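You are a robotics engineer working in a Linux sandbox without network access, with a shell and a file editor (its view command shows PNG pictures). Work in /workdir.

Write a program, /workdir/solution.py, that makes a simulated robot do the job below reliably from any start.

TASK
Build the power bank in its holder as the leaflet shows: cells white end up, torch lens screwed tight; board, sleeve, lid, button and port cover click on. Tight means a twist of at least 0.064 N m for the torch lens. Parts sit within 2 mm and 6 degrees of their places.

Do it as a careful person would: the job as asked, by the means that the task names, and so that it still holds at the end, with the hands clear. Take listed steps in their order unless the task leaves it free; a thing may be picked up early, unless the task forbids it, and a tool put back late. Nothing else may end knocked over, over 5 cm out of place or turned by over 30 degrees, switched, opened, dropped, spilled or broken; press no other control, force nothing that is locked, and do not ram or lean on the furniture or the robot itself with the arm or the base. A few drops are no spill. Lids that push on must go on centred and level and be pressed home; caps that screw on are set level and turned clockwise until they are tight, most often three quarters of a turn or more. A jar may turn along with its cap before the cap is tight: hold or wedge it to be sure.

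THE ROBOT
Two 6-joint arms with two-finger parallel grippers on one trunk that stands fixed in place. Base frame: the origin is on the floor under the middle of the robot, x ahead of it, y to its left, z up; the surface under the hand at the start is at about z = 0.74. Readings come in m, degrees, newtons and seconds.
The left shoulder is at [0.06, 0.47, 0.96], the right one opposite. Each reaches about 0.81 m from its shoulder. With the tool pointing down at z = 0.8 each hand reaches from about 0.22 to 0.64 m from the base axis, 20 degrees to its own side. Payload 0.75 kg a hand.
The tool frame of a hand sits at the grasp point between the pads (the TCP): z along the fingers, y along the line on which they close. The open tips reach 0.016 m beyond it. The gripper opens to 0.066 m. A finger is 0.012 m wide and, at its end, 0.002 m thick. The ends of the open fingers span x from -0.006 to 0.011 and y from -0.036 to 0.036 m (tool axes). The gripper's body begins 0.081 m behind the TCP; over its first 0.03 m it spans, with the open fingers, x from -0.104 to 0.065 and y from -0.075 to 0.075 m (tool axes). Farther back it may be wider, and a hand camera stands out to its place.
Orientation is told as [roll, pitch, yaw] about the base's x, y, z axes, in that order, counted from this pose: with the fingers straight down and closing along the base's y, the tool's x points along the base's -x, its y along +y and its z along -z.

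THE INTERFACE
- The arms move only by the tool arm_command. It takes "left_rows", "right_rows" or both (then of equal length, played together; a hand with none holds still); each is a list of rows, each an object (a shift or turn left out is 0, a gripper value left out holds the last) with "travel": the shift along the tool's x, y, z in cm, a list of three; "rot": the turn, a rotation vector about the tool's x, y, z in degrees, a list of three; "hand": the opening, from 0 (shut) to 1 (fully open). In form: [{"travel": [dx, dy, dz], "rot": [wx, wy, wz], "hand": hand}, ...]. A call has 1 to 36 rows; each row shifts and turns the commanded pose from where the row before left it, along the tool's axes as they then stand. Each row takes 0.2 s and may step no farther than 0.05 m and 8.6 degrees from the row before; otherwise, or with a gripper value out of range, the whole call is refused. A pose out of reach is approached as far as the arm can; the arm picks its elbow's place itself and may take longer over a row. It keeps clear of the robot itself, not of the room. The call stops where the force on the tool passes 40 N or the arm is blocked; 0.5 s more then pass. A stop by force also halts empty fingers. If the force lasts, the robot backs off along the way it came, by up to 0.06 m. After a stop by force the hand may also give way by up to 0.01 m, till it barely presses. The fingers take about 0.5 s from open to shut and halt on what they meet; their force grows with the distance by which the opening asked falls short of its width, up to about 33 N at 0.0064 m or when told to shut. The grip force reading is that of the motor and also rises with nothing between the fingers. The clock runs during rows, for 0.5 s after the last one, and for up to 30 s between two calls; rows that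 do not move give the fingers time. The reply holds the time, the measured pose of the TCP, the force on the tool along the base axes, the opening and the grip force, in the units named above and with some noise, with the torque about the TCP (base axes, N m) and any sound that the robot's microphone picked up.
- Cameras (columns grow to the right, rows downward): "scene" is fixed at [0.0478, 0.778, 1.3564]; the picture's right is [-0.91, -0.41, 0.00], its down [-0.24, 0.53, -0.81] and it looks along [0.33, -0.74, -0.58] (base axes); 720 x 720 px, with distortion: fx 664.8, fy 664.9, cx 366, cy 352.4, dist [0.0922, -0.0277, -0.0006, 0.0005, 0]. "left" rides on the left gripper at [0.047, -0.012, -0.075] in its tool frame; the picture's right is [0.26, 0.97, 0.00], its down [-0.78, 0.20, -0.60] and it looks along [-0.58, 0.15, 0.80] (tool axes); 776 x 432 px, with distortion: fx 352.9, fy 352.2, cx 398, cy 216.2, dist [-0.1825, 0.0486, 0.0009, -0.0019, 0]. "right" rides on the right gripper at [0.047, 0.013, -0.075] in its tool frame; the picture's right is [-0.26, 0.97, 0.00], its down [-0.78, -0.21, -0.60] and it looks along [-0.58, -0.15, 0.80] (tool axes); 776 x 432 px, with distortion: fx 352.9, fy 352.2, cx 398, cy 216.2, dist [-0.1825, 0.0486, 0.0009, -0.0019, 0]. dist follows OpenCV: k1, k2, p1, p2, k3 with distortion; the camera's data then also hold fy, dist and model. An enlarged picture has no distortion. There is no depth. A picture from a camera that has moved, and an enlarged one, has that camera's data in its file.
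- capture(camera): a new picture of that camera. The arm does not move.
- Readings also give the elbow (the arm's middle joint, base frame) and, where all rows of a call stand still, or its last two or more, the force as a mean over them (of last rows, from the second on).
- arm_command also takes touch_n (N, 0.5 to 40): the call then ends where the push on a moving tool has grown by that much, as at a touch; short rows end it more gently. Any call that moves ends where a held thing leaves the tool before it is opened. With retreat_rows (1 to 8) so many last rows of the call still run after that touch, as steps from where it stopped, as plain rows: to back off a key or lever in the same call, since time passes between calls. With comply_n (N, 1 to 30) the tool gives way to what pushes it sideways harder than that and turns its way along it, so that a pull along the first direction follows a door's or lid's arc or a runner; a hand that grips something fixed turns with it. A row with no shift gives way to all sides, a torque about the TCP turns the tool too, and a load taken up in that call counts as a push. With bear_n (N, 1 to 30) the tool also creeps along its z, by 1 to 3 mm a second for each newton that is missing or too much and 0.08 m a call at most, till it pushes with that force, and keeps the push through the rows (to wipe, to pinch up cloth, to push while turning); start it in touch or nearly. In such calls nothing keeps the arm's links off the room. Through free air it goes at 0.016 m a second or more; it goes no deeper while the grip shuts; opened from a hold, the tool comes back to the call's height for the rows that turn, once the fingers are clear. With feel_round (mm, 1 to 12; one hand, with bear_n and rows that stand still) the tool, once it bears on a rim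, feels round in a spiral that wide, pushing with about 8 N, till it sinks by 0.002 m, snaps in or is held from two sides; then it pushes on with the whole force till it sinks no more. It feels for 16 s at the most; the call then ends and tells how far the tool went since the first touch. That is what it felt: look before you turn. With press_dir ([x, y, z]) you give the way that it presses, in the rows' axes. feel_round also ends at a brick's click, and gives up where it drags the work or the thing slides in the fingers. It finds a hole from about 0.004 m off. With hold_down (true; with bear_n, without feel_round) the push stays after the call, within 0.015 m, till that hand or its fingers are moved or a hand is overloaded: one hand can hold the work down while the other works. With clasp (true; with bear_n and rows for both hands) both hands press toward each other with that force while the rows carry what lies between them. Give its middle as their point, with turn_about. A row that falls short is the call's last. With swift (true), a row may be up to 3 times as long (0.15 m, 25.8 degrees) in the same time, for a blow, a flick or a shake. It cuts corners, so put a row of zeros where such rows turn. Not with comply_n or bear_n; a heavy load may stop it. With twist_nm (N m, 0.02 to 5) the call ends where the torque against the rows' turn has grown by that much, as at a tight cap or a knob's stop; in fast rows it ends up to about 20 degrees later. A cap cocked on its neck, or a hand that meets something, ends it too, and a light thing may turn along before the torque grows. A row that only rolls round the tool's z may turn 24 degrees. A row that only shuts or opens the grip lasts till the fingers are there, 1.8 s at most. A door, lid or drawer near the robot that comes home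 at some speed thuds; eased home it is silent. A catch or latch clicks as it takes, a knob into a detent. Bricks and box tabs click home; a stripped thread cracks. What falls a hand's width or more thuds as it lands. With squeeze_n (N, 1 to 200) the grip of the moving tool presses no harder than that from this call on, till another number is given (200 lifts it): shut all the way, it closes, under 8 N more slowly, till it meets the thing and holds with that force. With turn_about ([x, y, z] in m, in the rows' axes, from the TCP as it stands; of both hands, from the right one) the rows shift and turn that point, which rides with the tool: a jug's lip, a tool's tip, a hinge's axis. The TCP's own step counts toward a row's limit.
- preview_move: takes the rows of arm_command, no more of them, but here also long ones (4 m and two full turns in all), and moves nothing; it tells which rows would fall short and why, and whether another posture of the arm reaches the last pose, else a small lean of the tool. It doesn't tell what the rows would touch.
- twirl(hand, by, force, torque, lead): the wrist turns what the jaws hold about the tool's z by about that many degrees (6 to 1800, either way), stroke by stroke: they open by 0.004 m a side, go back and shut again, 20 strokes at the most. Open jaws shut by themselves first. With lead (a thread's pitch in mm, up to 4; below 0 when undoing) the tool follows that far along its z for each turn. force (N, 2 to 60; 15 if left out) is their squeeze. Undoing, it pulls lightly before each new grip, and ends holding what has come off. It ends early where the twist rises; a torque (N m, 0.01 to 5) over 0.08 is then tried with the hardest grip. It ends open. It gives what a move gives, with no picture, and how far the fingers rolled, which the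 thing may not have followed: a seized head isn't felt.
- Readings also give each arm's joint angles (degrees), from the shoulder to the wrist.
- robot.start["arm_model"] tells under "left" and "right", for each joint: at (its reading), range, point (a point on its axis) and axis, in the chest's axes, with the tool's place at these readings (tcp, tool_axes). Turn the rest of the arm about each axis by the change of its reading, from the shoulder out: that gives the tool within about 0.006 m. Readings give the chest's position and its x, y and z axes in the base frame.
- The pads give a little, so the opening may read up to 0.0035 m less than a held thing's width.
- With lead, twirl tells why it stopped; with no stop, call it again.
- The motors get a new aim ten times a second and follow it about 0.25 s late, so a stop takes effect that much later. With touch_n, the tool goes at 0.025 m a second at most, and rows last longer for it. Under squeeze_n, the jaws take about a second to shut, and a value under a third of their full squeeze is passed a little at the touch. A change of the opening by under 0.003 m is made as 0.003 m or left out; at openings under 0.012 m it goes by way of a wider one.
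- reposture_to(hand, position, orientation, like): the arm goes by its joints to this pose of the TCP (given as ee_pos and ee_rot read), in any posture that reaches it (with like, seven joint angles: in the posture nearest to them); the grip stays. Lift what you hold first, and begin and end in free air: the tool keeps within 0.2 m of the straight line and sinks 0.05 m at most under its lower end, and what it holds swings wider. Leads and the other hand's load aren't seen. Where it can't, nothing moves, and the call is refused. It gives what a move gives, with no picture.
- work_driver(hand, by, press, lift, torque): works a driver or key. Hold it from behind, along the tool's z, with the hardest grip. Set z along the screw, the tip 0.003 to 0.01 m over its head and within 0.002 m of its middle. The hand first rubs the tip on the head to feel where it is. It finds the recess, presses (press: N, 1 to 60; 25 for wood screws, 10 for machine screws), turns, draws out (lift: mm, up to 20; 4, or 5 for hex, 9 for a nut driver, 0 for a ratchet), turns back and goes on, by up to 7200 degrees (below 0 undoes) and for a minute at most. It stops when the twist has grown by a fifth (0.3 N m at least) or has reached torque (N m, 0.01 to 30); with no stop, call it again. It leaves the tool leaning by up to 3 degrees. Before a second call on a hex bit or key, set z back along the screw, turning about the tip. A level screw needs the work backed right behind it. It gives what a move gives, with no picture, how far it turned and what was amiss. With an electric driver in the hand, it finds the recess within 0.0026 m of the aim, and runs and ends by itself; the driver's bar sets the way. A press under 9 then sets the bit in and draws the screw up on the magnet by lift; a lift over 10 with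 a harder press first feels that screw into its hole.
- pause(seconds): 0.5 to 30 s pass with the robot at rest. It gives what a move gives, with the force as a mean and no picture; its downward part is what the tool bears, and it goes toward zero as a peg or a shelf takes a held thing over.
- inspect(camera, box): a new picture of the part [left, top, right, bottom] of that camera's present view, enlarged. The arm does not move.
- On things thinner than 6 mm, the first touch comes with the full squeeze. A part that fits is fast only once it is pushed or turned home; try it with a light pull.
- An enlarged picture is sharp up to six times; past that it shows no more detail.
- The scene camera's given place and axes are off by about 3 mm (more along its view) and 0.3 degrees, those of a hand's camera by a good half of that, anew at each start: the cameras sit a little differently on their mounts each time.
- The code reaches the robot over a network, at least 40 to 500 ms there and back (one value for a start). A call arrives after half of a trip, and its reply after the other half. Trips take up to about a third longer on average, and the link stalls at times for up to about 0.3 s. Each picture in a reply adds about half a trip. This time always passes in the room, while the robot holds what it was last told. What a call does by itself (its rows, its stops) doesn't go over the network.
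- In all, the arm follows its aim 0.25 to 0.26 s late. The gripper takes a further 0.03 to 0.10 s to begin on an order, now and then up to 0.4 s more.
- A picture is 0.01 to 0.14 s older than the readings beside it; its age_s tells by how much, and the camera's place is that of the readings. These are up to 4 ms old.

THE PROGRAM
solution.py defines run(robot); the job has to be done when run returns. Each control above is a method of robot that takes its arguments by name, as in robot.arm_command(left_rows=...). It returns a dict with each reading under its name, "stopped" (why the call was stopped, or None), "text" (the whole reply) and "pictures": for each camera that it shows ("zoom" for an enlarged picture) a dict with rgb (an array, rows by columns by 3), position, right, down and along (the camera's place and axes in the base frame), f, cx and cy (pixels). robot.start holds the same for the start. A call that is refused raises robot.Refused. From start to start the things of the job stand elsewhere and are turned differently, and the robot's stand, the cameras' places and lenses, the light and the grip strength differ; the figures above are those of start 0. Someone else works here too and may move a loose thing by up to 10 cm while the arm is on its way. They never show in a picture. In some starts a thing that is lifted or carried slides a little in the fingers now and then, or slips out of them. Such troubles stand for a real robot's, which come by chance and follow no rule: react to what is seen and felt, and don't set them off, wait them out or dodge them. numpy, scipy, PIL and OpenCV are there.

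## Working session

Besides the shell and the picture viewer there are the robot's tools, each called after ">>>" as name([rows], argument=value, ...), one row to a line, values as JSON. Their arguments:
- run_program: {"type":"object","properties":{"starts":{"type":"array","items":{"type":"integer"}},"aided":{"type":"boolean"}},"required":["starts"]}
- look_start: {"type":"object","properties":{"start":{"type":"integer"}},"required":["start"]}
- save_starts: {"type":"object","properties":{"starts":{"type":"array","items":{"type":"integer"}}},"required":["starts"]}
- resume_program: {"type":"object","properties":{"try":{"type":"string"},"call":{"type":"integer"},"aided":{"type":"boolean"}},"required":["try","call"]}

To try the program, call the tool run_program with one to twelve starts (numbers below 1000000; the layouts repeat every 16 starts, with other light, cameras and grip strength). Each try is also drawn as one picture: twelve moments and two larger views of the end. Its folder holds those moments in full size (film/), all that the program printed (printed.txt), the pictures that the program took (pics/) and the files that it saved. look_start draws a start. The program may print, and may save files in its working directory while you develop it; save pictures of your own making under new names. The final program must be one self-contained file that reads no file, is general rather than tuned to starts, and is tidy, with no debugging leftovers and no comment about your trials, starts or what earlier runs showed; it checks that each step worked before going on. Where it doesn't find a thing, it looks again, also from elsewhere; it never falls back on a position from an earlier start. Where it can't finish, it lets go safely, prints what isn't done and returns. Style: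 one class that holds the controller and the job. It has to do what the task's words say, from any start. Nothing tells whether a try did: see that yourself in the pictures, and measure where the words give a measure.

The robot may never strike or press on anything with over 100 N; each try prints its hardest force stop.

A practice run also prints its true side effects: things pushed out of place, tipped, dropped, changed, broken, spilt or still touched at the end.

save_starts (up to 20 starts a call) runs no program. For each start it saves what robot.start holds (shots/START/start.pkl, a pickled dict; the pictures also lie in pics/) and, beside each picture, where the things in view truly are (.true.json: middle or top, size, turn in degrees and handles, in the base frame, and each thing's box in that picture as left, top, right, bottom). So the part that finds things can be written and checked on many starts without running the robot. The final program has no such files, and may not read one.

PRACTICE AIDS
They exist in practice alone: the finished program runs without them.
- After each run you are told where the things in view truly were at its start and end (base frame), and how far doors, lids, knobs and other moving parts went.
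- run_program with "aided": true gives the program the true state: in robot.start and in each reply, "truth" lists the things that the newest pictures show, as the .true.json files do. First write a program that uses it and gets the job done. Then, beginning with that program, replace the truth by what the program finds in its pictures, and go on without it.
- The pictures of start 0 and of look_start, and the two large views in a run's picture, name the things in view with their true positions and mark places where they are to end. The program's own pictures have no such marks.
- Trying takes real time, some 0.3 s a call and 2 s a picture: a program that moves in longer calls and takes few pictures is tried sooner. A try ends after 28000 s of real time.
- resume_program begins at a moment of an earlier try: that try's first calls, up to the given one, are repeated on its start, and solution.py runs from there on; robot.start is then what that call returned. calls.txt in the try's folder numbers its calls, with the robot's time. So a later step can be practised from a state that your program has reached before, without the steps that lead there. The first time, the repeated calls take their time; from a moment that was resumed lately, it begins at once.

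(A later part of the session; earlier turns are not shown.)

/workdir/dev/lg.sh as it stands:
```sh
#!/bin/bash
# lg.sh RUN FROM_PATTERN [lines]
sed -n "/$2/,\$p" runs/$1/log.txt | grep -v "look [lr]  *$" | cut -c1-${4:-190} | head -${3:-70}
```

>>> run_program(starts=[112,113,114,115,116,117,118,119,120,121,122,123])

```text
start 112: the program ran to its end; ended at 1506 s after 812 calls; force stops 0; side effects: none; picture: runs/035_start112/film.png
truly, at the start (base frame, m): blue contact plate middle [0.34, -0.058, 0.752], turned -89.0 degrees; deep cell frame middle [0.35, 0.19, 0.752], turned -177.0 degrees; round cell middle [0.535, 0.416, 0.776], turned -88.0 degrees; round cell middle [0.536, 0.38, 0.776], turned -88.0 degrees; round cell middle [0.537, 0.344, 0.776], turned -88.0 degrees; round cell middle [0.538, 0.308, 0.776], turned -88.0 degrees; round cell middle [0.55, 0.151, 0.772], turned 78.0 degrees; round cell middle [0.347, 0.423, 0.772], turned -90.0 degrees; round cell middle [0.356, 0.298, 0.772], turned 173.0 degrees; round cell middle [0.499, 0.343, 0.776], turned -88.0 degrees; round cell middle [0.5, 0.307, 0.776], turned -88.0 degrees; round cell middle [0.378, 0.129, 0.772], turned 15.0 degrees; shallow cell frame middle [0.323, -0.335, 0.746], turned -71.0 degrees; red contact plate middle [0.428, -0.056, 0.756], turned -89.0 degrees; charger board middle [0.516, -0.054, 0.754], turned -89.0 degrees; power bank sleeve middle [0.536, -0.285, 0.781], turned 13.0 degrees
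truly, at the end (base frame, m): power bank sleeve middle [0.478, 0.1, 0.793], turned -90.0 degrees; power bank lid middle [0.478, 0.1, 0.839], turned -90.0 degrees; power button middle [0.478, 0.112, 0.844], turned -132.0 degrees; port cover middle [0.478, 0.065, 0.844], turned 90.0 degrees; torch lens middle [0.478, 0.138, 0.85], turned -122.0 degrees; mended phone middle [0.378, -0.435, 0.748], turned -86.0 degrees; return box left front ear middle [0.379, -0.525, 0.741], turned to -0.0 degrees (shut 90.0, open 0.0); travel charger middle [0.508, -0.435, 0.751], turned -98.0 degrees; return box left side middle [0.466, -0.525, 0.741], turned to 0.0 degrees (shut 90.0, open 0.0); display rest middle [0.438, 0.56, 0.745], turned -90.0 degrees; cell rack middle [0.51, 0.345, 0.749], turned -90.0 degrees; return box inner wall middle [0.328, -0.66, 0.741], turned to -0.0 degrees (shut 90.0, open 0.0); return box wall top middle [0.354, -0.66, 0.741], turned to -0.0 degrees (shut 90.0, open 0.0); return box front wall middle [0.381, -0.66, 0.741], turned to -0.0 degrees (shut 90.0, open 0.0); return box middle [0.466, -0.66, 0.741], turned -90.0 degrees; return box left lid wing middle [0.634, -0.536, 0.741], turned to 0.0 degrees (shut 90.0, open 0.0)
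truly, parts that move: return box left front ear turns from 90 (shut) to 0 (open) degrees: -0 at the start, -0 to -0 on the way, -0 at the end; return box left side turns from 90 (shut) to 0 (open) degrees: 0 at the start, 0 to 0 on the way, 0 at the end; return box inner wall turns from 90 (shut) to 0 (open) degrees: -0 at the start, -0 to -0 on the way, -0 at the end; return box wall top turns from 90 (shut) to 0 (open) degrees: -0 at the start, -0 to -0 on the way, -0 at the end; return box front wall turns from 90 (shut) to 0 (open) degrees: -0 at the start, -0 to -0 on the way, -0 at the end; return box left lid wing turns from 90 (shut) to 0 (open) degrees: 0 at the start, 0 to 0 on the way, 0 at the end
Trying again: the board isn't where it should be.
Trying again: the cover isn't where it should be.
The power bank is built.

start 113: the program ran to its end; ended at 2060 s after 1116 calls; force stops 0; side effects: none; picture: runs/035_start113/film.png
truly, at the start (base frame, m): blue contact plate middle [0.401, -0.06, 0.752], turned -94.0 degrees; deep cell frame middle [0.407, 0.142, 0.752], turned -98.0 degrees; round cell middle [0.557, 0.377, 0.776], turned -90.0 degrees; round cell middle [0.557, 0.341, 0.776], turned -90.0 degrees; round cell middle [0.557, 0.305, 0.776], turned -90.0 degrees; round cell middle [0.557, 0.269, 0.776], turned -90.0 degrees; round cell middle [0.588, 0.192, 0.772], turned 165.0 degrees; round cell middle [0.419, 0.412, 0.772], turned 161.0 degrees; round cell middle [0.458, 0.241, 0.772], turned -157.0 degrees; round cell middle [0.519, 0.305, 0.776], turned -90.0 degrees; round cell middle [0.519, 0.269, 0.776], turned -90.0 degrees; round cell middle [0.519, 0.233, 0.776], turned -90.0 degrees; shallow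 cell frame middle [0.442, -0.353, 0.746], turned 15.0 degrees; red contact plate middle [0.489, -0.066, 0.756], turned -94.0 degrees; charger board middle [0.709, -0.255, 0.747], turned 106.0 degrees; power bank sleeve middle [0.576, -0.25, 0.781], turned -75.0 degrees
truly, at the end (base frame, m): power bank sleeve middle [0.52, 0.196, 0.792], turned 4.0 degrees; power bank lid middle [0.519, 0.208, 0.837], turned 3.0 degrees; power button middle [0.618, 0.432, 0.745], turned 153.0 degrees; port cover middle [0.383, 0.263, 0.744], turned -15.0 degrees; torch lens middle [0.532, 0.137, 0.752], turned -106.0 degrees; mended phone middle [0.428, -0.435, 0.748], turned -86.0 degrees; return box left front ear middle [0.429, -0.525, 0.741], turned to -0.0 degrees (shut 90.0, open 0.0); cell rack middle [0.529, 0.308, 0.749], turned -91.0 degrees; display rest middle [0.488, 0.56, 0.745], turned -90.0 degrees; return box left side middle [0.516, -0.525, 0.741], turned to 0.0 degrees (shut 90.0, open 0.0); travel charger middle [0.558, -0.435, 0.751], turned -98.0 degrees; return box inner wall middle [0.378, -0.66, 0.741], turned to -0.0 degrees (shut 90.0, open 0.0); return box wall top middle [0.404, -0.66, 0.741], turned to -0.0 degrees (shut 90.0, open 0.0); return box front wall middle [0.431, -0.66, 0.741], turned to -0.0 degrees (shut 90.0, open 0.0); power bank base middle [0.521, 0.184, 0.753], turned 4.0 degrees; return box left back ear middle [0.601, -0.525, 0.741], turned to 0.0 degrees (shut 90.0, open 0.0)
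truly, parts that move: return box left front ear turns from 90 (shut) to 0 (open) degrees: -0 at the start, -0 to -0 on the way, -0 at the end; return box left side turns from 90 (shut) to 0 (open) degrees: 0 at the start, 0 to 0 on the way, 0 at the end; return box inner wall turns from 90 (shut) to 0 (open) degrees: -0 at the start, -0 to -0 on the way, -0 at the end; return box wall top turns from 90 (shut) to 0 (open) degrees: -0 at the start, -0 to -0 on the way, -0 at the end; return box front wall turns from 90 (shut) to 0 (open) degrees: -0 at the start, -0 to -0 on the way, -0 at the end; return box left back ear turns from 90 (shut) to 0 (open) degrees: 0 at the start, 0 to 0 on the way, 0 at the end
Trying again: the lens isn't where it should be.
Trying again: the lens doesn't go on.
Trying again: the lens isn't where it should be.
Giving up: the lens is nowhere to be seen. Not fitted: lens, cover, button.

start 114: the program ran to its end; ended at 1573 s after 823 calls; force stops 0; side effects: none; picture: runs/035_start114/film.png
truly, at the start (base frame, m): blue contact plate middle [0.3, -0.075, 0.752], turned -90.0 degrees; deep cell frame middle [0.345, 0.075, 0.752], turned -75.0 degrees; round cell middle [0.441, 0.39, 0.776], turned -87.0 degrees; round cell middle [0.443, 0.354, 0.776], turned -87.0 degrees; round cell middle [0.445, 0.318, 0.776], turned -87.0 degrees; round cell middle [0.447, 0.282, 0.776], turned -87.0 degrees; round cell middle [0.499, 0.211, 0.772], turned 57.0 degrees; round cell middle [0.278, 0.304, 0.772], turned 49.0 degrees; round cell middle [0.405, 0.352, 0.776], turned -87.0 degrees; round cell middle [0.407, 0.316, 0.776], turned -87.0 degrees; round cell middle [0.409, 0.28, 0.776], turned -87.0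 degrees; round cell middle [0.359, 0.185, 0.772], turned -136.0 degrees; shallow cell frame middle [0.337, -0.236, 0.746], turned 96.0 degrees; red contact plate middle [0.388, -0.075, 0.756], turned -90.0 degrees; charger board middle [0.486, -0.133, 0.752], turned -62.0 degrees; power bank sleeve middle [0.552, -0.269, 0.781], turned -87.0 degrees
truly, at the end (base frame, m): power bank sleeve middle [0.428, 0.1, 0.793], turned -90.0 degrees; power bank lid middle [0.428, 0.1, 0.839], turned -90.0 degrees; power button middle [0.428, 0.112, 0.844], turned -28.0 degrees; port cover middle [0.428, 0.065, 0.844], turned 90.0 degrees; torch lens middle [0.428, 0.138, 0.85], turned -129.0 degrees; mended phone middle [0.328, -0.435, 0.748], turned -86.0 degrees; travel charger middle [0.458, -0.435, 0.751], turned -98.0 degrees; return box left front ear middle [0.329, -0.525, 0.741], turned to -0.0 degrees (shut 90.0, open 0.0); cell rack middle [0.417, 0.319, 0.749], turned -87.0 degrees; return box left side middle [0.416, -0.525, 0.741], turned to 0.0 degrees (shut 90.0, open 0.0); display rest middle [0.388, 0.56, 0.745], turned -90.0 degrees; cracked display middle [0.443, 0.598, 0.753], turned -90.0 degrees; return box left back ear middle [0.501, -0.525, 0.741], turned to 0.0 degrees (shut 90.0, open 0.0); return box front wall middle [0.331, -0.66, 0.741], turned to -0.0 degrees (shut 90.0, open 0.0); return box wall top middle [0.304, -0.66, 0.741], turned to -0.0 degrees (shut 90.0, open 0.0); return box inner wall middle [0.278, -0.66, 0.741], turned to -0.0 degrees (shut 90.0, open 0.0)
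truly, parts that move: return box left front ear turns from 90 (shut) to 0 (open) degrees: -0 at the start, -0 to -0 on the way, -0 at the end; return box left side turns from 90 (shut) to 0 (open) degrees: 0 at the start, 0 to 0 on the way, 0 at the end; return box left back ear turns from 90 (shut) to 0 (open) degrees: 0 at the start, 0 to 0 on the way, 0 at the end; return box front wall turns from 90 (shut) to 0 (open) degrees: -0 at the start, -0 to -0 on the way, -0 at the end; return box wall top turns from 90 (shut) to 0 (open) degrees: -0 at the start, -0 to -0 on the way, -0 at the end; return box inner wall turns from 90 (shut) to 0 (open) degrees: -0 at the start, -0 to -0 on the way, -0 at the end
Trying again: the fingers missed the button.
The power bank is built.

start 115: the program ran to its end; ended at 1275 s after 742 calls; force stops 0; side effects: none; picture: runs/035_start115/film.png
truly, at the start (base frame, m): blue contact plate middle [0.335, -0.127, 0.752], turned -83.0 degrees; deep cell frame middle [0.363, 0.258, 0.752], turned -174.0 degrees; round cell middle [0.485, 0.394, 0.772], turned 17.0 degrees; round cell middle [0.507, 0.291, 0.776], turned -90.0 degrees; round cell middle [0.507, 0.255, 0.776], turned -90.0 degrees; round cell middle [0.507, 0.219, 0.776], turned -90.0 degrees; round cell middle [0.543, 0.14, 0.772], turned 117.0 degrees; round cell middle [0.469, 0.327, 0.776], turned -90.0 degrees; round cell middle [0.469, 0.291, 0.776], turned -90.0 degrees; round cell middle [0.469, 0.255, 0.776], turned -90.0 degrees; round cell middle [0.469, 0.219, 0.776], turned -90.0 degrees; round cell middle [0.396, 0.066, 0.772], turned 110.0 degrees; shallow cell frame middle [0.348, -0.319, 0.746], turned 114.0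 degrees; red contact plate middle [0.422, -0.116, 0.756], turned -83.0 degrees; charger board middle [0.486, -0.129, 0.752], turned 109.0 degrees; power bank sleeve middle [0.628, -0.261, 0.781], turned -90.0 degrees
truly, at the end (base frame, m): power bank sleeve middle [0.478, 0.05, 0.793], turned -90.0 degrees; power bank lid middle [0.478, 0.05, 0.839], turned -90.0 degrees; power button middle [0.478, 0.062, 0.844], turned -49.0 degrees; port cover middle [0.478, 0.015, 0.844], turned -90.0 degrees; torch lens middle [0.478, 0.088, 0.85], turned -100.0 degrees; mended phone middle [0.378, -0.485, 0.748], turned -86.0 degrees; display rest middle [0.438, 0.51, 0.745], turned -90.0 degrees; return box left front ear middle [0.379, -0.575, 0.741], turned to -0.0 degrees (shut 90.0, open 0.0); travel charger middle [0.508, -0.485, 0.751], turned -98.0 degrees; cell rack middle [0.476, 0.261, 0.749], turned -90.0 degrees; return box left side middle [0.466, -0.575, 0.741], turned to 0.0 degrees (shut 90.0, open 0.0); return box left back ear middle [0.551, -0.575, 0.741], turned to 0.0 degrees (shut 90.0, open 0.0); return box inner wall middle [0.328, -0.71, 0.741], turned to -0.0 degrees (shut 90.0, open 0.0); return box wall top middle [0.354, -0.71, 0.741], turned to -0.0 degrees (shut 90.0, open 0.0); return box front wall middle [0.381, -0.71, 0.741], turned to -0.0 degrees (shut 90.0, open 0.0); plate rest middle [0.425, -0.115, 0.745], turned -83.0 degrees
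truly, parts that move: return box left front ear turns from 90 (shut) to 0 (open) degrees: -0 at the start, -0 to -0 on the way, -0 at the end; return box left side turns from 90 (shut) to 0 (open) degrees: 0 at the start, 0 to 0 on the way, 0 at the end; return box left back ear turns from 90 (shut) to 0 (open) degrees: 0 at the start, 0 to 0 on the way, 0 at the end; return box inner wall turns from 90 (shut) to 0 (open) degrees: -0 at the start, -0 to -0 on the way, -0 at the end; return box wall top turns from 90 (shut) to 0 (open) degrees: -0 at the start, -0 to -0 on the way, -0 at the end; return box front wall turns from 90 (shut) to 0 (open) degrees: -0 at the start, -0 to -0 on the way, -0 at the end
Trying again: the board isn't where it should be.
The power bank is built.

start 116: the program ran to its end; ended at 2302 s after 1079 calls; force stops 37, the hardest at 52 N; side effects: none; picture: runs/035_start116/film.png
truly, at the start (base frame, m): blue contact plate middle [0.377, -0.16, 0.752], turned -89.0 degrees; deep cell frame middle [0.424, -0.013, 0.752], turned 133.0 degrees; round cell middle [0.579, 0.263, 0.776], turned -91.0 degrees; round cell middle [0.579, 0.227, 0.776], turned -91.0 degrees; round cell middle [0.578, 0.191, 0.776], turned -91.0 degrees; round cell middle [0.578, 0.155, 0.776], turned -91.0 degrees; round cell middle [0.599, 0.055, 0.772], turned -38.0 degrees; round cell middle [0.393, 0.201, 0.772], turned -138.0 degrees; round cell middle [0.363, 0.247, 0.772], turned -24.0 degrees; round cell middle [0.54, 0.191, 0.776], turned -91.0 degrees; round cell middle [0.54, 0.155, 0.776], turned -91.0 degrees; round cell middle [0.469, 0.124, 0.772], turned 18.0 degrees; shallow cell frame middle [0.408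, -0.366, 0.746], turned 68.0 degrees; red contact plate middle [0.465, -0.159, 0.756], turned -89.0 degrees; charger board middle [0.711, -0.322, 0.747], turned 72.0 degrees; power bank sleeve middle [0.574, -0.345, 0.781], turned -95.0 degrees
truly, at the end (base frame, m): power bank sleeve middle [0.341, -0.107, 0.787], turned -147.0 degrees; power bank lid middle [0.341, -0.107, 0.833], turned -147.0 degrees; power button middle [0.384, 0.316, 0.745], turned -131.0 degrees; port cover middle [0.613, 0.328, 0.744], turned -143.0 degrees; torch lens middle [0.372, -0.086, 0.844], turned 44.0 degrees; mended phone middle [0.428, -0.535, 0.748], turned -86.0 degrees; display rest middle [0.488, 0.46, 0.745], turned -90.0 degrees; cracked display middle [0.543, 0.498, 0.753], turned -90.0 degrees; keypad middle [0.493, 0.62, 0.771], turned -90.0 degrees; plate rest middle [0.439, -0.201, 0.745], turned -79.0 degrees; return box left front ear middle [0.429, -0.625, 0.741], turned to -0.0 degrees (shut 90.0, open 0.0); front cover middle [0.518, 0.62, 0.768], turned -90.0 degrees; travel charger middle [0.558, -0.535, 0.751], turned -98.0 degrees; new display middle [0.539, 0.62, 0.768], turned -90.0 degrees; display bezel middle [0.543, 0.62, 0.769], turned -90.0 degrees; return box left side middle [0.516, -0.625, 0.741], turned to 0.0 degrees (shut 90.0, open 0.0)
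truly, parts that move: return box left front ear turns from 90 (shut) to 0 (open) degrees: -0 at the start, -0 to -0 on the way, -0 at the end; return box left side turns from 90 (shut) to 0 (open) degrees: 0 at the start, 0 to 0 on the way, 0 at the end
Trying again: the cell left the fingers.
Trying again: the board isn't where it should be.
While putting it aside: the board left the fingers.
Trying again: the lens isn't where it should be.
While putting it aside: the lens can't be centred.
Giving up: the lens is nowhere to be seen. Not fitted: lens, cover, button.
FAILED at 1079 2294s

start 117: the program ran to its end; ended at 1682 s after 784 calls; force stops 0; side effects: none; picture: runs/035_start117/film.png
truly, at the start (base frame, m): blue contact plate middle [0.38, -0.025, 0.752], turned -93.0 degrees; deep cell frame middle [0.435, 0.125, 0.752], turned -90.0 degrees; round cell middle [0.56, 0.421, 0.776], turned -88.0 degrees; round cell middle [0.561, 0.385, 0.776], turned -88.0 degrees; round cell middle [0.562, 0.349, 0.776], turned -88.0 degrees; round cell middle [0.611, 0.321, 0.772], turned -161.0 degrees; round cell middle [0.601, 0.208, 0.772], turned -85.0 degrees; round cell middle [0.464, 0.314, 0.772], turned -121.0 degrees; round cell middle [0.36, 0.28, 0.772], turned -112.0 degrees; round cell middle [0.524, 0.348, 0.776], turned -88.0 degrees; round cell middle [0.525, 0.312, 0.776], turned -88.0 degrees; round cell middle [0.442, 0.229, 0.772], turned 80.0 degrees; shallow cell frame middle [0.408, -0.186, 0.746], turned -120.0 degrees; red contact plate middle [0.468, -0.03, 0.756], turned -93.0 degrees; charger board middle [0.59, 0.11, 0.747], turned 84.0 degrees; power bank sleeve middle [0.679, -0.2, 0.781], turned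 -161.0 degrees
truly, at the end (base frame, m): power bank sleeve middle [0.528, 0.15, 0.793], turned 90.0 degrees; power bank lid middle [0.528, 0.15, 0.839], turned -90.0 degrees; power button middle [0.528, 0.162, 0.844], turned -53.0 degrees; port cover middle [0.528, 0.115, 0.844], turned 90.0 degrees; torch lens middle [0.528, 0.188, 0.85], turned -112.0 degrees; mended phone middle [0.428, -0.385, 0.748], turned -86.0 degrees; return box left front ear middle [0.429, -0.475, 0.741], turned to -0.0 degrees (shut 90.0, open 0.0); return box inner wall middle [0.378, -0.61, 0.741], turned to -0.0 degrees (shut 90.0, open 0.0); return box left side middle [0.516, -0.475, 0.741], turned to 0.0 degrees (shut 90.0, open 0.0); return box wall top middle [0.404, -0.61, 0.741], turned to -0.0 degrees (shut 90.0, open 0.0); cell rack middle [0.537, 0.349, 0.749], turned -88.0 degrees; return box front wall middle [0.431, -0.61, 0.741], turned to -0.0 degrees (shut 90.0, open 0.0); travel charger middle [0.558, -0.385, 0.751], turned -98.0 degrees; display rest middle [0.488, 0.61, 0.745], turned -90.0 degrees; return box middle [0.516, -0.61, 0.741], turned -90.0 degrees; return box left back ear middle [0.601, -0.475, 0.741], turned to 0.0 degrees (shut 90.0, open 0.0)
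truly, parts that move: return box left front ear turns from 90 (shut) to 0 (open) degrees: -0 at the start, -0 to -0 on the way, -0 at the end; return box inner wall turns from 90 (shut) to 0 (open) degrees: -0 at the start, -0 to -0 on the way, -0 at the end; return box left side turns from 90 (shut) to 0 (open) degrees: 0 at the start, 0 to 0 on the way, 0 at the end; return box wall top turns from 90 (shut) to 0 (open) degrees: -0 at the start, -0 to -0 on the way, -0 at the end; return box front wall turns from 90 (shut) to 0 (open) degrees: -0 at the start, -0 to -0 on the way, -0 at the end; return box left back ear turns from 90 (shut) to 0 (open) degrees: 0 at the start, 0 to 0 on the way, 0 at the end
Trying again: the button isn't where it should be.
The power bank is built.

start 118: the program ran to its end; ended at 1243 s after 735 calls; force stops 0; side effects: none; picture: runs/035_start118/film.png
truly, at the start (base frame, m): blue contact plate middle [0.358, -0.076, 0.752], turned -86.0 degrees; deep cell frame middle [0.37, 0.14, 0.752], turned 28.0 degrees; round cell middle [0.5, 0.37, 0.776], turned -93.0 degrees; round cell middle [0.498, 0.334, 0.776], turned -93.0 degrees; round cell middle [0.496, 0.298, 0.776], turned -93.0 degrees; round cell middle [0.558, 0.23, 0.772], turned -78.0 degrees; round cell middle [0.546, 0.173, 0.772], turned 139.0 degrees; round cell middle [0.485, 0.427, 0.772], turned -19.0 degrees; round cell middle [0.321, 0.256, 0.772], turned 12.0 degrees; round cell middle [0.458, 0.301, 0.776], turned -93.0 degrees; round cell middle [0.456, 0.265, 0.776], turned -93.0 degrees; round cell middle [0.345, 0.061, 0.772], turned -179.0 degrees; shallow cell frame middle [0.372, -0.229, 0.746], turned 18.0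 degrees; red contact plate middle [0.445, -0.07, 0.756], turned -86.0 degrees; charger board middle [0.533, -0.064, 0.754], turned -86.0 degrees; power bank sleeve middle [0.622, -0.255, 0.781], turned 105.0 degrees
truly, at the end (base frame, m): power bank sleeve middle [0.478, 0.1, 0.793], turned 90.0 degrees; power bank lid middle [0.478, 0.1, 0.839], turned -90.0 degrees; power button middle [0.478, 0.112, 0.844], turned 116.0 degrees; port cover middle [0.477, 0.065, 0.843], turned 90.0 degrees; torch lens middle [0.478, 0.138, 0.85], turned 128.0 degrees; mended phone middle [0.378, -0.435, 0.748], turned -86.0 degrees; return box left front ear middle [0.379, -0.525, 0.741], turned to -0.0 degrees (shut 90.0, open 0.0); travel charger middle [0.508, -0.435, 0.751], turned -98.0 degrees; cell rack middle [0.467, 0.302, 0.749], turned -94.0 degrees; return box left side middle [0.466, -0.525, 0.741], turned to 0.0 degrees (shut 90.0, open 0.0); display rest middle [0.438, 0.56, 0.745], turned -90.0 degrees; return box inner wall middle [0.328, -0.66, 0.741], turned to -0.0 degrees (shut 90.0, open 0.0); return box wall top middle [0.354, -0.66, 0.741], turned to -0.0 degrees (shut 90.0, open 0.0); return box left back ear middle [0.551, -0.525, 0.741], turned to 0.0 degrees (shut 90.0, open 0.0); return box front wall middle [0.381, -0.66, 0.741], turned to -0.0 degrees (shut 90.0, open 0.0); return box middle [0.466, -0.66, 0.741], turned -90.0 degrees
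truly, parts that move: return box left front ear turns from 90 (shut) to 0 (open) degrees: -0 at the start, -0 to -0 on the way, -0 at the end; return box left side turns from 90 (shut) to 0 (open) degrees: 0 at the start, 0 to 0 on the way, 0 at the end; return box inner wall turns from 90 (shut) to 0 (open) degrees: -0 at the start, -0 to -0 on the way, -0 at the end; return box wall top turns from 90 (shut) to 0 (open) degrees: -0 at the start, -0 to -0 on the way, -0 at the end; return box left back ear turns from 90 (shut) to 0 (open) degrees: 0 at the start, 0 to 0 on the way, 0 at the end; return box front wall turns from 90 (shut) to 0 (open) degrees: -0 at the start, -0 to -0 on the way, -0 at the end
Trying again: the cover isn't where it should be.
The power bank is built.

start 119: the program ran to its end; ended at 2092 s after 1149 calls; force stops 0; side effects: none; picture: runs/035_start119/film.png
truly, at the start (base frame, m): blue contact plate middle [0.456, -0.14, 0.752], turned -90.0 degrees; deep cell frame middle [0.469, 0.1, 0.752], turned -29.0 degrees; round cell middle [0.607, 0.327, 0.776], turned -90.0 degrees; round cell middle [0.607, 0.291, 0.776], turned -90.0 degrees; round cell middle [0.607, 0.255, 0.776], turned -90.0 degrees; round cell middle [0.607, 0.219, 0.776], turned -90.0 degrees; round cell middle [0.659, 0.185, 0.772], turned -157.0 degrees; round cell middle [0.493, 0.254, 0.772], turned -18.0 degrees; round cell middle [0.569, 0.291, 0.776], turned -90.0 degrees; round cell middle [0.569, 0.255, 0.776], turned -90.0 degrees; round cell middle [0.569, 0.219, 0.776], turned -90.0 degrees; round cell middle [0.569, 0.183, 0.776], turned -90.0 degrees; shallow cell frame middle [0.452, -0.376, 0.746], turned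 133.0 degrees; red contact plate middle [0.544, -0.14, 0.756], turned -90.0 degrees; charger board middle [0.632, -0.14, 0.754], turned -90.0 degrees; power bank sleeve middle [0.579, -0.298, 0.781], turned 176.0 degrees
truly, at the end (base frame, m): power bank sleeve middle [0.578, 0.05, 0.793], turned -90.0 degrees; power bank lid middle [0.578, 0.05, 0.839], turned -90.0 degrees; power button middle [0.578, 0.062, 0.844], turned -72.0 degrees; port cover middle [0.578, 0.015, 0.844], turned -90.0 degrees; torch lens middle [0.577, 0.088, 0.85], turned 105.0 degrees; mended phone middle [0.478, -0.485, 0.748], turned -86.0 degrees; return box left front ear middle [0.479, -0.575, 0.741], turned to -0.0 degrees (shut 90.0, open 0.0); display rest middle [0.538, 0.51, 0.745], turned -90.0 degrees; cell rack middle [0.578, 0.258, 0.749], turned -91.0 degrees; travel charger middle [0.608, -0.485, 0.751], turned -98.0 degrees; return box left side middle [0.566, -0.575, 0.741], turned to 0.0 degrees (shut 90.0, open 0.0); return box inner wall middle [0.428, -0.71, 0.741], turned to -0.0 degrees (shut 90.0, open 0.0); return box wall top middle [0.454, -0.71, 0.741], turned to -0.0 degrees (shut 90.0, open 0.0); return box front wall middle [0.481, -0.71, 0.741], turned to -0.0 degrees (shut 90.0, open 0.0); plate rest middle [0.544, -0.14, 0.745], turned -90.0 degrees
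truly, parts that move: return box left front ear turns from 90 (shut) to 0 (open) degrees: -0 at the start, -0 to -0 on the way, -0 at the end; return box left side turns from 90 (shut) to 0 (open) degrees: 0 at the start, 0 to 0 on the way, 0 at the end; return box inner wall turns from 90 (shut) to 0 (open) degrees: -0 at the start, -0 to -0 on the way, -0 at the end; return box wall top turns from 90 (shut) to 0 (open) degrees: -0 at the start, -0 to -0 on the way, -0 at the end; return box front wall turns from 90 (shut) to 0 (open) degrees: -0 at the start, -0 to -0 on the way, -0 at the end
The power bank is built.

start 120: the program ran to its end; ended at 1654 s after 855 calls; force stops 0; side effects: none; picture: runs/035_start120/film.png
truly, at the start (base frame, m): blue contact plate middle [0.34, -0.206, 0.752], turned -90.0 degrees; deep cell frame middle [0.386, -0.053, 0.752], turned -120.0 degrees; round cell middle [0.572, 0.223, 0.772], turned -5.0 degrees; round cell middle [0.471, 0.164, 0.776], turned -89.0 degrees; round cell middle [0.472, 0.128, 0.776], turned -89.0 degrees; round cell middle [0.472, 0.092, 0.776], turned -89.0 degrees; round cell middle [0.547, 0.092, 0.772], turned 13.0 degrees; round cell middle [0.304, 0.239, 0.772], turned 127.0 degrees; round cell middle [0.404, 0.164, 0.772], turned -21.0 degrees; round cell middle [0.434, 0.127, 0.776], turned -89.0 degrees; round cell middle [0.434, 0.091, 0.776], turned -89.0 degrees; round cell middle [0.435, 0.055, 0.776], turned -89.0 degrees; shallow cell frame middle [0.329, -0.371, 0.746], turned 61.0 degrees; red contact plate middle [0.428, -0.207, 0.756], turned -90.0 degrees; charger board middle [0.516, -0.207, 0.754], turned -90.0 degrees; power bank sleeve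 middle [0.619, -0.44, 0.781], turned 61.0 degrees
truly, at the end (base frame, m): power bank sleeve middle [0.478, -0.05, 0.793], turned 90.0 degrees; power bank lid middle [0.478, -0.05, 0.839], turned -90.0 degrees; power button middle [0.478, -0.038, 0.844], turned -66.0 degrees; port cover middle [0.478, -0.085, 0.844], turned -90.0 degrees; torch lens middle [0.478, -0.012, 0.85], turned 174.0 degrees; display rest middle [0.438, 0.41, 0.745], turned -90.0 degrees; keypad middle [0.443, 0.57, 0.771], turned -90.0 degrees; cracked display middle [0.493, 0.448, 0.753], turned -90.0 degrees; mended phone middle [0.378, -0.585, 0.748], turned -86.0 degrees; front cover middle [0.468, 0.57, 0.768], turned -90.0 degrees; new display middle [0.489, 0.57, 0.768], turned -90.0 degrees; display bezel middle [0.493, 0.57, 0.769], turned -90.0 degrees; plate rest middle [0.428, -0.207, 0.745], turned -90.0 degrees; travel charger middle [0.508, -0.585, 0.751], turned -98.0 degrees; return box left front ear middle [0.379, -0.675, 0.741], turned to -0.0 degrees (shut 90.0, open 0.0); return box left side middle [0.466, -0.675, 0.741], turned to 0.0 degrees (shut 90.0, open 0.0)
truly, parts that move: return box left front ear turns from 90 (shut) to 0 (open) degrees: -0 at the start, -0 to -0 on the way, -0 at the end; return box left side turns from 90 (shut) to 0 (open) degrees: 0 at the start, 0 to 0 on the way, 0 at the end
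Trying again: the shallow isn't where it should be.
The power bank is built.

start 121: the program ran to its end; ended at 1357 s after 749 calls; force stops 0; side effects: none; picture: runs/035_start121/film.png
truly, at the start (base frame, m): blue contact plate middle [0.35, -0.075, 0.752], turned -90.0 degrees; deep cell frame middle [0.299, 0.122, 0.752], turned -91.0 degrees; round cell middle [0.502, 0.377, 0.776], turned -91.0 degrees; round cell middle [0.501, 0.341, 0.776], turned -91.0 degrees; round cell middle [0.5, 0.305, 0.776], turned -91.0 degrees; round cell middle [0.55, 0.268, 0.772], turned 168.0 degrees; round cell middle [0.557, 0.089, 0.772], turned 131.0 degrees; round cell middle [0.327, 0.446, 0.772], turned -178.0 degrees; round cell middle [0.384, 0.224, 0.772], turned -102.0 degrees; round cell middle [0.462, 0.306, 0.776], turned -91.0 degrees; round cell middle [0.462, 0.27, 0.776], turned -91.0 degrees; round cell middle [0.375, 0.103, 0.772], turned -36.0 degrees; shallow cell frame middle [0.42, -0.243, 0.746], turned 161.0 degrees; red contact plate middle [0.438, -0.075, 0.756], turned -90.0 degrees; charger board middle [0.556, -0.192, 0.747], turned 20.0 degrees; power bank sleeve middle [0.64, -0.272, 0.781], turned -178.0 degrees
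truly, at the end (base frame, m): power bank sleeve middle [0.478, 0.1, 0.793], turned -90.0 degrees; power bank lid middle [0.478, 0.1, 0.839], turned -90.0 degrees; port cover middle [0.478, 0.065, 0.844], turned 90.0 degrees; torch lens middle [0.478, 0.138, 0.85], turned 122.0 degrees; mended phone middle [0.378, -0.435, 0.748], turned -86.0 degrees; return box left front ear middle [0.379, -0.525, 0.741], turned to -0.0 degrees (shut 90.0, open 0.0); cell rack middle [0.475, 0.308, 0.749], turned -92.0 degrees; return box left side middle [0.466, -0.525, 0.741], turned to 0.0 degrees (shut 90.0, open 0.0); display rest middle [0.438, 0.56, 0.745], turned -90.0 degrees; cracked display middle [0.493, 0.598, 0.753], turned -90.0 degrees; return box inner wall middle [0.328, -0.66, 0.741], turned to -0.0 degrees (shut 90.0, open 0.0); return box wall top middle [0.354, -0.66, 0.741], turned to -0.0 degrees (shut 90.0, open 0.0); return box front wall middle [0.381, -0.66, 0.741], turned to -0.0 degrees (shut 90.0, open 0.0); return box left back ear middle [0.551, -0.525, 0.741], turned to 0.0 degrees (shut 90.0, open 0.0); return box middle [0.466, -0.66, 0.741], turned -90.0 degrees; keypad middle [0.443, 0.72, 0.771], turned -90.0 degrees
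truly, parts that move: return box left front ear turns from 90 (shut) to 0 (open) degrees: -0 at the start, -0 to -0 on the way, -0 at the end; return box left side turns from 90 (shut) to 0 (open) degrees: 0 at the start, 0 to 0 on the way, 0 at the end; return box inner wall turns from 90 (shut) to 0 (open) degrees: -0 at the start, -0 to -0 on the way, -0 at the end; return box wall top turns from 90 (shut) to 0 (open) degrees: -0 at the start, -0 to -0 on the way, -0 at the end; return box front wall turns from 90 (shut) to 0 (open) degrees: -0 at the start, -0 to -0 on the way, -0 at the end; return box left back ear turns from 90 (shut) to 0 (open) degrees: 0 at the start, 0 to 0 on the way, 0 at the end
The power bank is built.

start 122: the program ran to its end; ended at 1567 s after 911 calls; force stops 0; side effects: none; picture: runs/035_start122/film.png
truly, at the start (base frame, m): blue contact plate middle [0.455, -0.047, 0.752], turned -89.0 degrees; deep cell frame middle [0.473, 0.113, 0.752], turned -102.0 degrees; round cell middle [0.647, 0.409, 0.776], turned -107.0 degrees; round cell middle [0.636, 0.374, 0.776], turned -107.0 degrees; round cell middle [0.626, 0.34, 0.776], turned -107.0 degrees; round cell middle [0.615, 0.305, 0.776], turned -107.0 degrees; round cell middle [0.632, 0.205, 0.772], turned -122.0 degrees; round cell middle [0.505, 0.386, 0.772], turned 137.0 degrees; round cell middle [0.482, 0.241, 0.772], turned 146.0 degrees; round cell middle [0.589, 0.351, 0.776], turned -107.0 degrees; round cell middle [0.579, 0.317, 0.776], turned -107.0 degrees; round cell middle [0.463, 0.198, 0.772], turned -92.0 degrees; shallow cell frame middle [0.457, -0.241, 0.746], turned 160.0 degrees; red contact plate middle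 [0.543, -0.046, 0.756], turned -89.0 degrees; charger board middle [0.631, -0.045, 0.754], turned -89.0 degrees; power bank sleeve middle [0.666, -0.252, 0.781], turned 15.0 degrees
truly, at the end (base frame, m): power bank sleeve middle [0.578, 0.1, 0.793], turned -90.0 degrees; power bank lid middle [0.578, 0.1, 0.839], turned -90.0 degrees; power button middle [0.578, 0.112, 0.844], turned 66.0 degrees; port cover middle [0.578, 0.065, 0.844], turned -90.0 degrees; torch lens middle [0.578, 0.138, 0.85], turned -60.0 degrees; mended phone middle [0.478, -0.435, 0.748], turned -86.0 degrees; return box left front ear middle [0.479, -0.525, 0.741], turned to -0.0 degrees (shut 90.0, open 0.0); display rest middle [0.538, 0.56, 0.745], turned -90.0 degrees; return box inner wall middle [0.428, -0.66, 0.741], turned to -0.0 degrees (shut 90.0, open 0.0); return box left side middle [0.566, -0.525, 0.741], turned to 0.0 degrees (shut 90.0, open 0.0); cell rack middle [0.596, 0.349, 0.749], turned -108.0 degrees; travel charger middle [0.608, -0.435, 0.751], turned -98.0 degrees; return box wall top middle [0.454, -0.66, 0.741], turned to -0.0 degrees (shut 90.0, open 0.0); return box front wall middle [0.481, -0.66, 0.741], turned to -0.0 degrees (shut 90.0, open 0.0); cracked display middle [0.593, 0.598, 0.753], turned -90.0 degrees; return box middle [0.566, -0.66, 0.741], turned -90.0 degrees
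truly, parts that move: return box left front ear turns from 90 (shut) to 0 (open) degrees: -0 at the start, -0 to -0 on the way, -0 at the end; return box inner wall turns from 90 (shut) to 0 (open) degrees: -0 at the start, -0 to -0 on the way, -0 at the end; return box left side turns from 90 (shut) to 0 (open) degrees: 0 at the start, 0 to 0 on the way, 0 at the end; return box wall top turns from 90 (shut) to 0 (open) degrees: -0 at the start, -0 to -0 on the way, -0 at the end; return box front wall turns from 90 (shut) to 0 (open) degrees: -0 at the start, -0 to -0 on the way, -0 at the end
Trying again: the shallow isn't where it should be.
The power bank is built.

start 123: the program ran to its end; ended at 1814 s after 1052 calls; force stops 0; side effects: none; picture: runs/035_start123/film.png
truly, at the start (base frame, m): blue contact plate middle [0.45, -0.025, 0.752], turned -90.0 degrees; deep cell frame middle [0.489, 0.168, 0.752], turned 115.0 degrees; round cell middle [0.645, 0.394, 0.776], turned -104.0 degrees; round cell middle [0.637, 0.359, 0.776], turned -104.0 degrees; round cell middle [0.628, 0.324, 0.776], turned -104.0 degrees; round cell middle [0.619, 0.289, 0.776], turned -104.0 degrees; round cell middle [0.61, 0.254, 0.776], turned -104.0 degrees; round cell middle [0.499, 0.491, 0.772], turned -122.0 degrees; round cell middle [0.458, 0.315, 0.772], turned -57.0 degrees; round cell middle [0.591, 0.334, 0.776], turned -104.0 degrees; round cell middle [0.582, 0.299, 0.776], turned -104.0 degrees; round cell middle [0.573, 0.264, 0.776], turned -104.0 degrees; shallow cell frame middle [0.452, -0.274, 0.746], turned -62.0 degrees; red contact plate middle [0.538, -0.025, 0.756], turned -90.0 degrees; charger board middle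 [0.44, -0.149, 0.747], turned -60.0 degrees; power bank sleeve middle [0.719, -0.163, 0.781], turned -177.0 degrees
truly, at the end (base frame, m): power bank sleeve middle [0.578, 0.15, 0.793], turned 90.0 degrees; power bank lid middle [0.578, 0.15, 0.839], turned -90.0 degrees; power button middle [0.578, 0.162, 0.844], turned 21.0 degrees; port cover middle [0.578, 0.115, 0.844], turned 89.0 degrees; torch lens middle [0.578, 0.188, 0.85], turned -96.0 degrees; mended phone middle [0.478, -0.385, 0.748], turned -86.0 degrees; return box left front ear middle [0.479, -0.475, 0.741], turned to -0.0 degrees (shut 90.0, open 0.0); return box inner wall middle [0.428, -0.61, 0.741], turned to -0.0 degrees (shut 90.0, open 0.0); return box wall top middle [0.454, -0.61, 0.741], turned to -0.0 degrees (shut 90.0, open 0.0); return box left side middle [0.566, -0.475, 0.741], turned to 0.0 degrees (shut 90.0, open 0.0); return box front wall middle [0.481, -0.61, 0.741], turned to -0.0 degrees (shut 90.0, open 0.0); cell rack middle [0.598, 0.333, 0.749], turned -107.0 degrees; travel charger middle [0.608, -0.385, 0.751], turned -98.0 degrees; display rest middle [0.538, 0.61, 0.745], turned -90.0 degrees; return box middle [0.566, -0.61, 0.741], turned -90.0 degrees; return box left back ear middle [0.651, -0.475, 0.741], turned to 0.0 degrees (shut 90.0, open 0.0)
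truly, parts that move: return box left front ear turns from 90 (shut) to 0 (open) degrees: -0 at the start, -0 to -0 on the way, -0 at the end; return box inner wall turns from 90 (shut) to 0 (open) degrees: -0 at the start, -0 to -0 on the way, -0 at the end; return box wall top turns from 90 (shut) to 0 (open) degrees: -0 at the start, -0 to -0 on the way, -0 at the end; return box left side turns from 90 (shut) to 0 (open) degrees: 0 at the start, 0 to 0 on the way, 0 at the end; return box front wall turns from 90 (shut) to 0 (open) degrees: -0 at the start, -0 to -0 on the way, -0 at the end; return box left back ear turns from 90 (shut) to 0 (open) degrees: 0 at the start, 0 to 0 on the way, 0 at the end
The power bank is built.
```

```bash
cd /workdir; dev/lg.sh 035_start113 "PLAN lens" 110 190
```

```text
700 1292s PLAN lens [351.1 352.2 739.4 -0.4 0.4 -2.3] left direct cost 0.8 lean -8 at [-0.0 -0.0 8.4] cpu 0.2
703 1299s look l lid:145/0.62/1 
703 1299s PLAN lens [351.1 352.2 739.4 -0.4 0.4 -2.3] left direct cost 0.8 lean -8 at [-0.0 -0.0 8.4] cpu 0.2
706 1306s look l lid?:0/0.00/0 lens:72/1.00/1 
708 1309s look l lid?:0/0.00/0 lens?:72/0.00/0 
710 1310s look l lid?:0/0.00/0 lens?:72/0.00/0 
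PRINT Trying again: the lens isn't where it should be.
711 1312s ROUND lens [351.1 352.2 739.4 -0.4 0.3 -2.4]
717 1326s look l lid?:0/0.00/0 
720 1334s look l lid?:8/0.62/0 
723 1340s look l lid?:0/0.00/0 
726 1346s look l lid?:0/0.00/0 
726 1346s FOUND [447.7 324.2 739.2 -0.2 0.3 -0.2] cpu 4
726 1346s PLAN lens [447.7 324.2 739.2 -0.2 0.3 -0.2] left direct cost 1.0 lean 8 at [0.0 -0.0 8.4] cpu 0.3
729 1358s look l lid?:0/0.00/0 lens:72/1.00/0 
731 1360s look l lens:72/0.99/0 
733 1362s look l lens:72/0.93/0 
734 1364s steer 1 [-0.0 0.3 0.2 -0.0 -0.1 0.2]
735 1366s attach lens width 26.4 32.7
737 1368s look l lens:67/0.96/0 hand[0.2 -0.2 -0.2 -0.0 -0.0 0.0]
740 1376s look l lid:77/0.71/0 lens:67/0.88/0 hand[0.2 -0.2 -0.2 -0.0 -0.0 0.0]
742 1378s look l lid:79/0.92/3 lens:67/0.88/0 hand[0.2 -0.2 -0.2 -0.0 -0.0 0.0]
    f 743 [1.2 -1.4 5.7 -0.0 0.0 -44.8] F [-5.5 3.9 7.5]
    f 744 [-0.1 -0.2 5.4 -0.1 -0.1 -44.7] F [-3.9 3.0 6.7]
   push 9
    p 745 [-0.0 0.0 -0.2] F [0.7 -0.3 10.4]
    p 746 [-0.0 -0.1 0.1] F [-2.8 2.1 3.1]
748 1386s look l lid:99/0.88/6 lens:67/0.88/1 hand[0.2 -0.2 -0.2 -0.0 -0.0 0.0]
    f 749 [1.0 -0.1 5.2 0.1 -0.2 -44.7] F [0.7 -0.3 6.6]
    f 750 [-0.0 0.1 5.3 -0.2 0.2 -44.6] F [-4.7 4.0 6.4]
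   push 0
    p 751 [-0.1 -0.2 0.2] F [-0.6 -0.2 4.2]
    f 752 [0.5 -0.3 5.4 -0.3 0.1 -44.6] F [-1.1 1.5 0.7]
754 1395s look l lid:129/0.71/2 lens:72/0.90/7 
754 1395s REL lens [-1.4 0.1 3.7 -1.8 -10.6 0.6] 
754 1395s PLAN lens [527.9 148.3 847.8 -10.6 1.8 -89.5] left direct cost 1.3 lean 8 at [0.0 -0.0 8.4] cpu 0.2
757 1404s look l lid:83/0.96/6 lens:72/0.99/7 
759 1406s look l lid:67/1.00/0 lens:72/0.89/0 
764 1417s steer 5 [1.6 -0.4 1.6 -0.1 -0.3 -0.0] [1.0 -0.7 0.9 -0.2 -0.2 -0.0]
765 1418s attach lens width 25.9 33.0
767 1420s look l lid:68/1.00/0 lens:65/0.88/0 hand[0.3 0.1 -0.1 0.0 0.2 0.0]
771 1430s look l lid:77/0.86/4 lens:65/0.83/0 hand[0.3 0.1 -0.1 0.0 0.2 0.0]
773 1432s look l lid:98/0.89/11 lens:65/0.86/0 hand[0.3 0.1 -0.1 0.0 0.2 0.0]
    f 774 [1.0 -0.6 5.6 -0.0 -0.1 136.2] F [-0.8 0.8 6.3]
    f 775 [0.1 -1.2 5.7 -0.1 0.1 136.3] F [-1.2 0.4 6.2]
    f 776 [0.5 -0.3 5.6 -0.0 -0.1 136.4] F [-4.4 2.4 6.6]
   push 9
    p 777 [-0.1 0.2 -0.5] F [3.5 -2.6 11.1]
    p 778 [-0.1 0.1 -0.3] F [1.3 -1.1 5.3]
   push 0
    p 779 [0.0 0.0 0.1] F [1.7 -0.6 2.5]
    f 780 [0.6 -0.7 5.2 -0.2 -0.1 136.4] F [1.0 -1.4 0.7]
782 1445s look l lid:126/0.73/0 lens:72/0.89/7 
782 1445s REL lens [-1.4 -0.6 4.1 -0.7 -1.9 0.0] 
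786 1458s look l lid:91/0.60/19 lens:72/0.96/8 
787 1460s steer 1 [-0.3 -0.5 -0.8 0.2 0.2 0.1]
788 1462s attach lens width 27.4 7.2
    f 789 [3.3 -0.7 2.3 -0.1 0.0 -119.9] F [-0.8 -0.8 0.7]
789 1468s stroke 120 False [0.07, 0.02, 0.01]
    f 790 [1.2 0.3 0.4 -0.3 0.1 -119.7] F [-2.2 2.2 0.5]
793 1476s look l lid:93/0.55/6 lens:72/0.96/8 
793 1476s SEC lens False [3.7 -0.3 2.4 0.0 -0.3 0.0]
793 1476s PLAN lens [527.6 143.4 846.5 -0.3 -0.0 -89.8] left direct cost 1.5 lean 8 at [0.0 -0.0 8.4] cpu 0.2
796 1482s look l lid:96/0.97/6 lens:72/0.88/0 
798 1484s look l lid:72/0.97/1 lens:72/0.89/0 
801 1490s steer 3 [-0.1 0.6 1.6 -0.1 -0.1 0.1] [-0.3 0.9 0.4 -0.0 0.0 0.1]
802 1492s attach lens width 25.9 32.7
804 1493s look l lid:61/0.36/1 lens:64/0.88/6 hand[-1.6 -0.1 -1.2 0.1 -3.8 -0.0]
808 1510s look l lid?:76/0.07/2 lens:64/0.94/3 hand[-2.4 0.0 0.1 0.1 -10.5 -0.0]
810 1511s look l lid?:82/0.04/0 lens:64/0.95/1 hand[-2.4 0.0 0.1 0.1 -10.5 -0.0]
816 1521s look l lid?:69/0.28/26 lens:64/0.97/3 hand[-2.4 0.0 0.1 0.1 -10.5 -0.0]
822 1530s look l lid?:64/0.17/27 lens:64/0.95/5 hand[-2.4 0.0 0.1 0.1 -10.5 -0.0]
    f 825 [-2.1 -0.3 8.7 0.5 -0.2 120.1] F [-3.3 1.4 8.7]
    f 826 [-1.4 -0.7 8.8 0.1 0.1 120.4] F [-5.1 3.5 8.1]
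828 1539s look l lid?:69/0.29/9 lens:64/0.89/6 hand[-2.4 0.0 0.1 0.1 -10.5 -0.0]
   push 9
    p 830 [-4.6 -3.3 -1.9] F [-1.6 -0.9 12.8]
    p 831 [-4.9 -2.8 -1.7] F [1.2 -2.5 3.9]
    f 832 [0.8 -3.3 8.3 -0.4 -0.1 119.9] F [-3.7 2.7 -1.4]
833 1546s look l lid?:75/0.25/6 lens:65/0.80/13 hand[-2.4 0.0 0.1 0.1 -10.5 -0.0]
    f 834 [1.4 -1.3 8.1 0.2 -0.2 120.0] F [-5.5 2.2 9.5]
    f 835 [1.1 0.2 8.5 0.2 0.0 119.9] F [-4.4 3.0 8.1]
   push 9
    p 836 [-2.3 -1.3 -0.8] F [-1.5 -0.3 8.7]
    p 837 [-2.6 -1.4 -0.6] F [0.6 -1.6 2.8]
839 1554s look l lid?:69/0.20/9 lens:65/0.91/14 hand[-2.4 0.0 0.1 0.1 -10.5 -0.0]
    f 840 [-0.7 0.5 8.4 0.3 -0.2 120.0] F [-3.4 1.3 8.8]
   push 9
    p 841 [-2.9 -2.5 -1.5] F [-1.4 -1.0 12.3]
    p 842 [-2.9 -2.6 -1.3] F [-0.1 0.2 5.5]
844 1560s look l lid?:69/0.20/9 lens:65/0.89/1 hand[-2.0 0.1 -0.9 0.1 -11.5 -0.0]
   push 9
    p 847 [-1.9 -1.7 -1.1] F [-0.9 -1.1 11.5]
    p 848 [-2.2 -1.9 -0.9] F [2.8 -3.2 5.7]
    f 849 [0.4 -0.5 8.7 -0.2 -0.0 120.4] F [4.0 -3.1 -4.1]
850 1568s look l lid?:66/0.23/3 lens:65/0.89/1 hand[-2.0 0.1 -0.9 0.1 -11.5 -0.0]
    f 851 [0.2 -1.9 8.2 0.4 -0.0 119.9] F [-0.7 -0.8 11.9]
    f 852 [0.3 -0.9 8.0 0.2 -0.2 119.7] F [-7.0 3.6 9.5]
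   push 9
    p 853 [-0.8 -0.7 -0.3] F [1.1 -2.3 12.9]
    p 854 [-1.3 -0.2 -0.1] F [3.4 -3.2 6.0]
    f 855 [-1.6 -1.7 8.7 -0.4 -0.3 120.6] F [-2.8 3.1 -2.1]
856 1576s look l lid?:66/0.23/3 lens:65/0.88/1 hand[-2.0 0.1 -0.9 0.1 -11.5 -0.0]
    f 857 [-1.0 -0.5 8.3 0.2 0.1 120.0] F [-1.4 -0.9 9.2]
    f 858 [-1.5 -0.9 8.4 0.5 -0.2 120.3] F [-0.8 -1.0 8.1]
   push 9
    p 860 [-3.1 -2.6 -1.3] F [-1.3 -1.5 11.5]
    p 861 [-4.5 -2.9 -1.6] F [1.7 -2.6 4.6]
863 1586s look l lid?:68/0.21/4 lens:65/0.82/3 hand[-2.0 0.1 -0.9 0.1 -11.5 -0.0]
    f 864 [0.1 -1.8 8.2 0.1 -0.0 119.6] F [-4.9 2.4 8.6]
```

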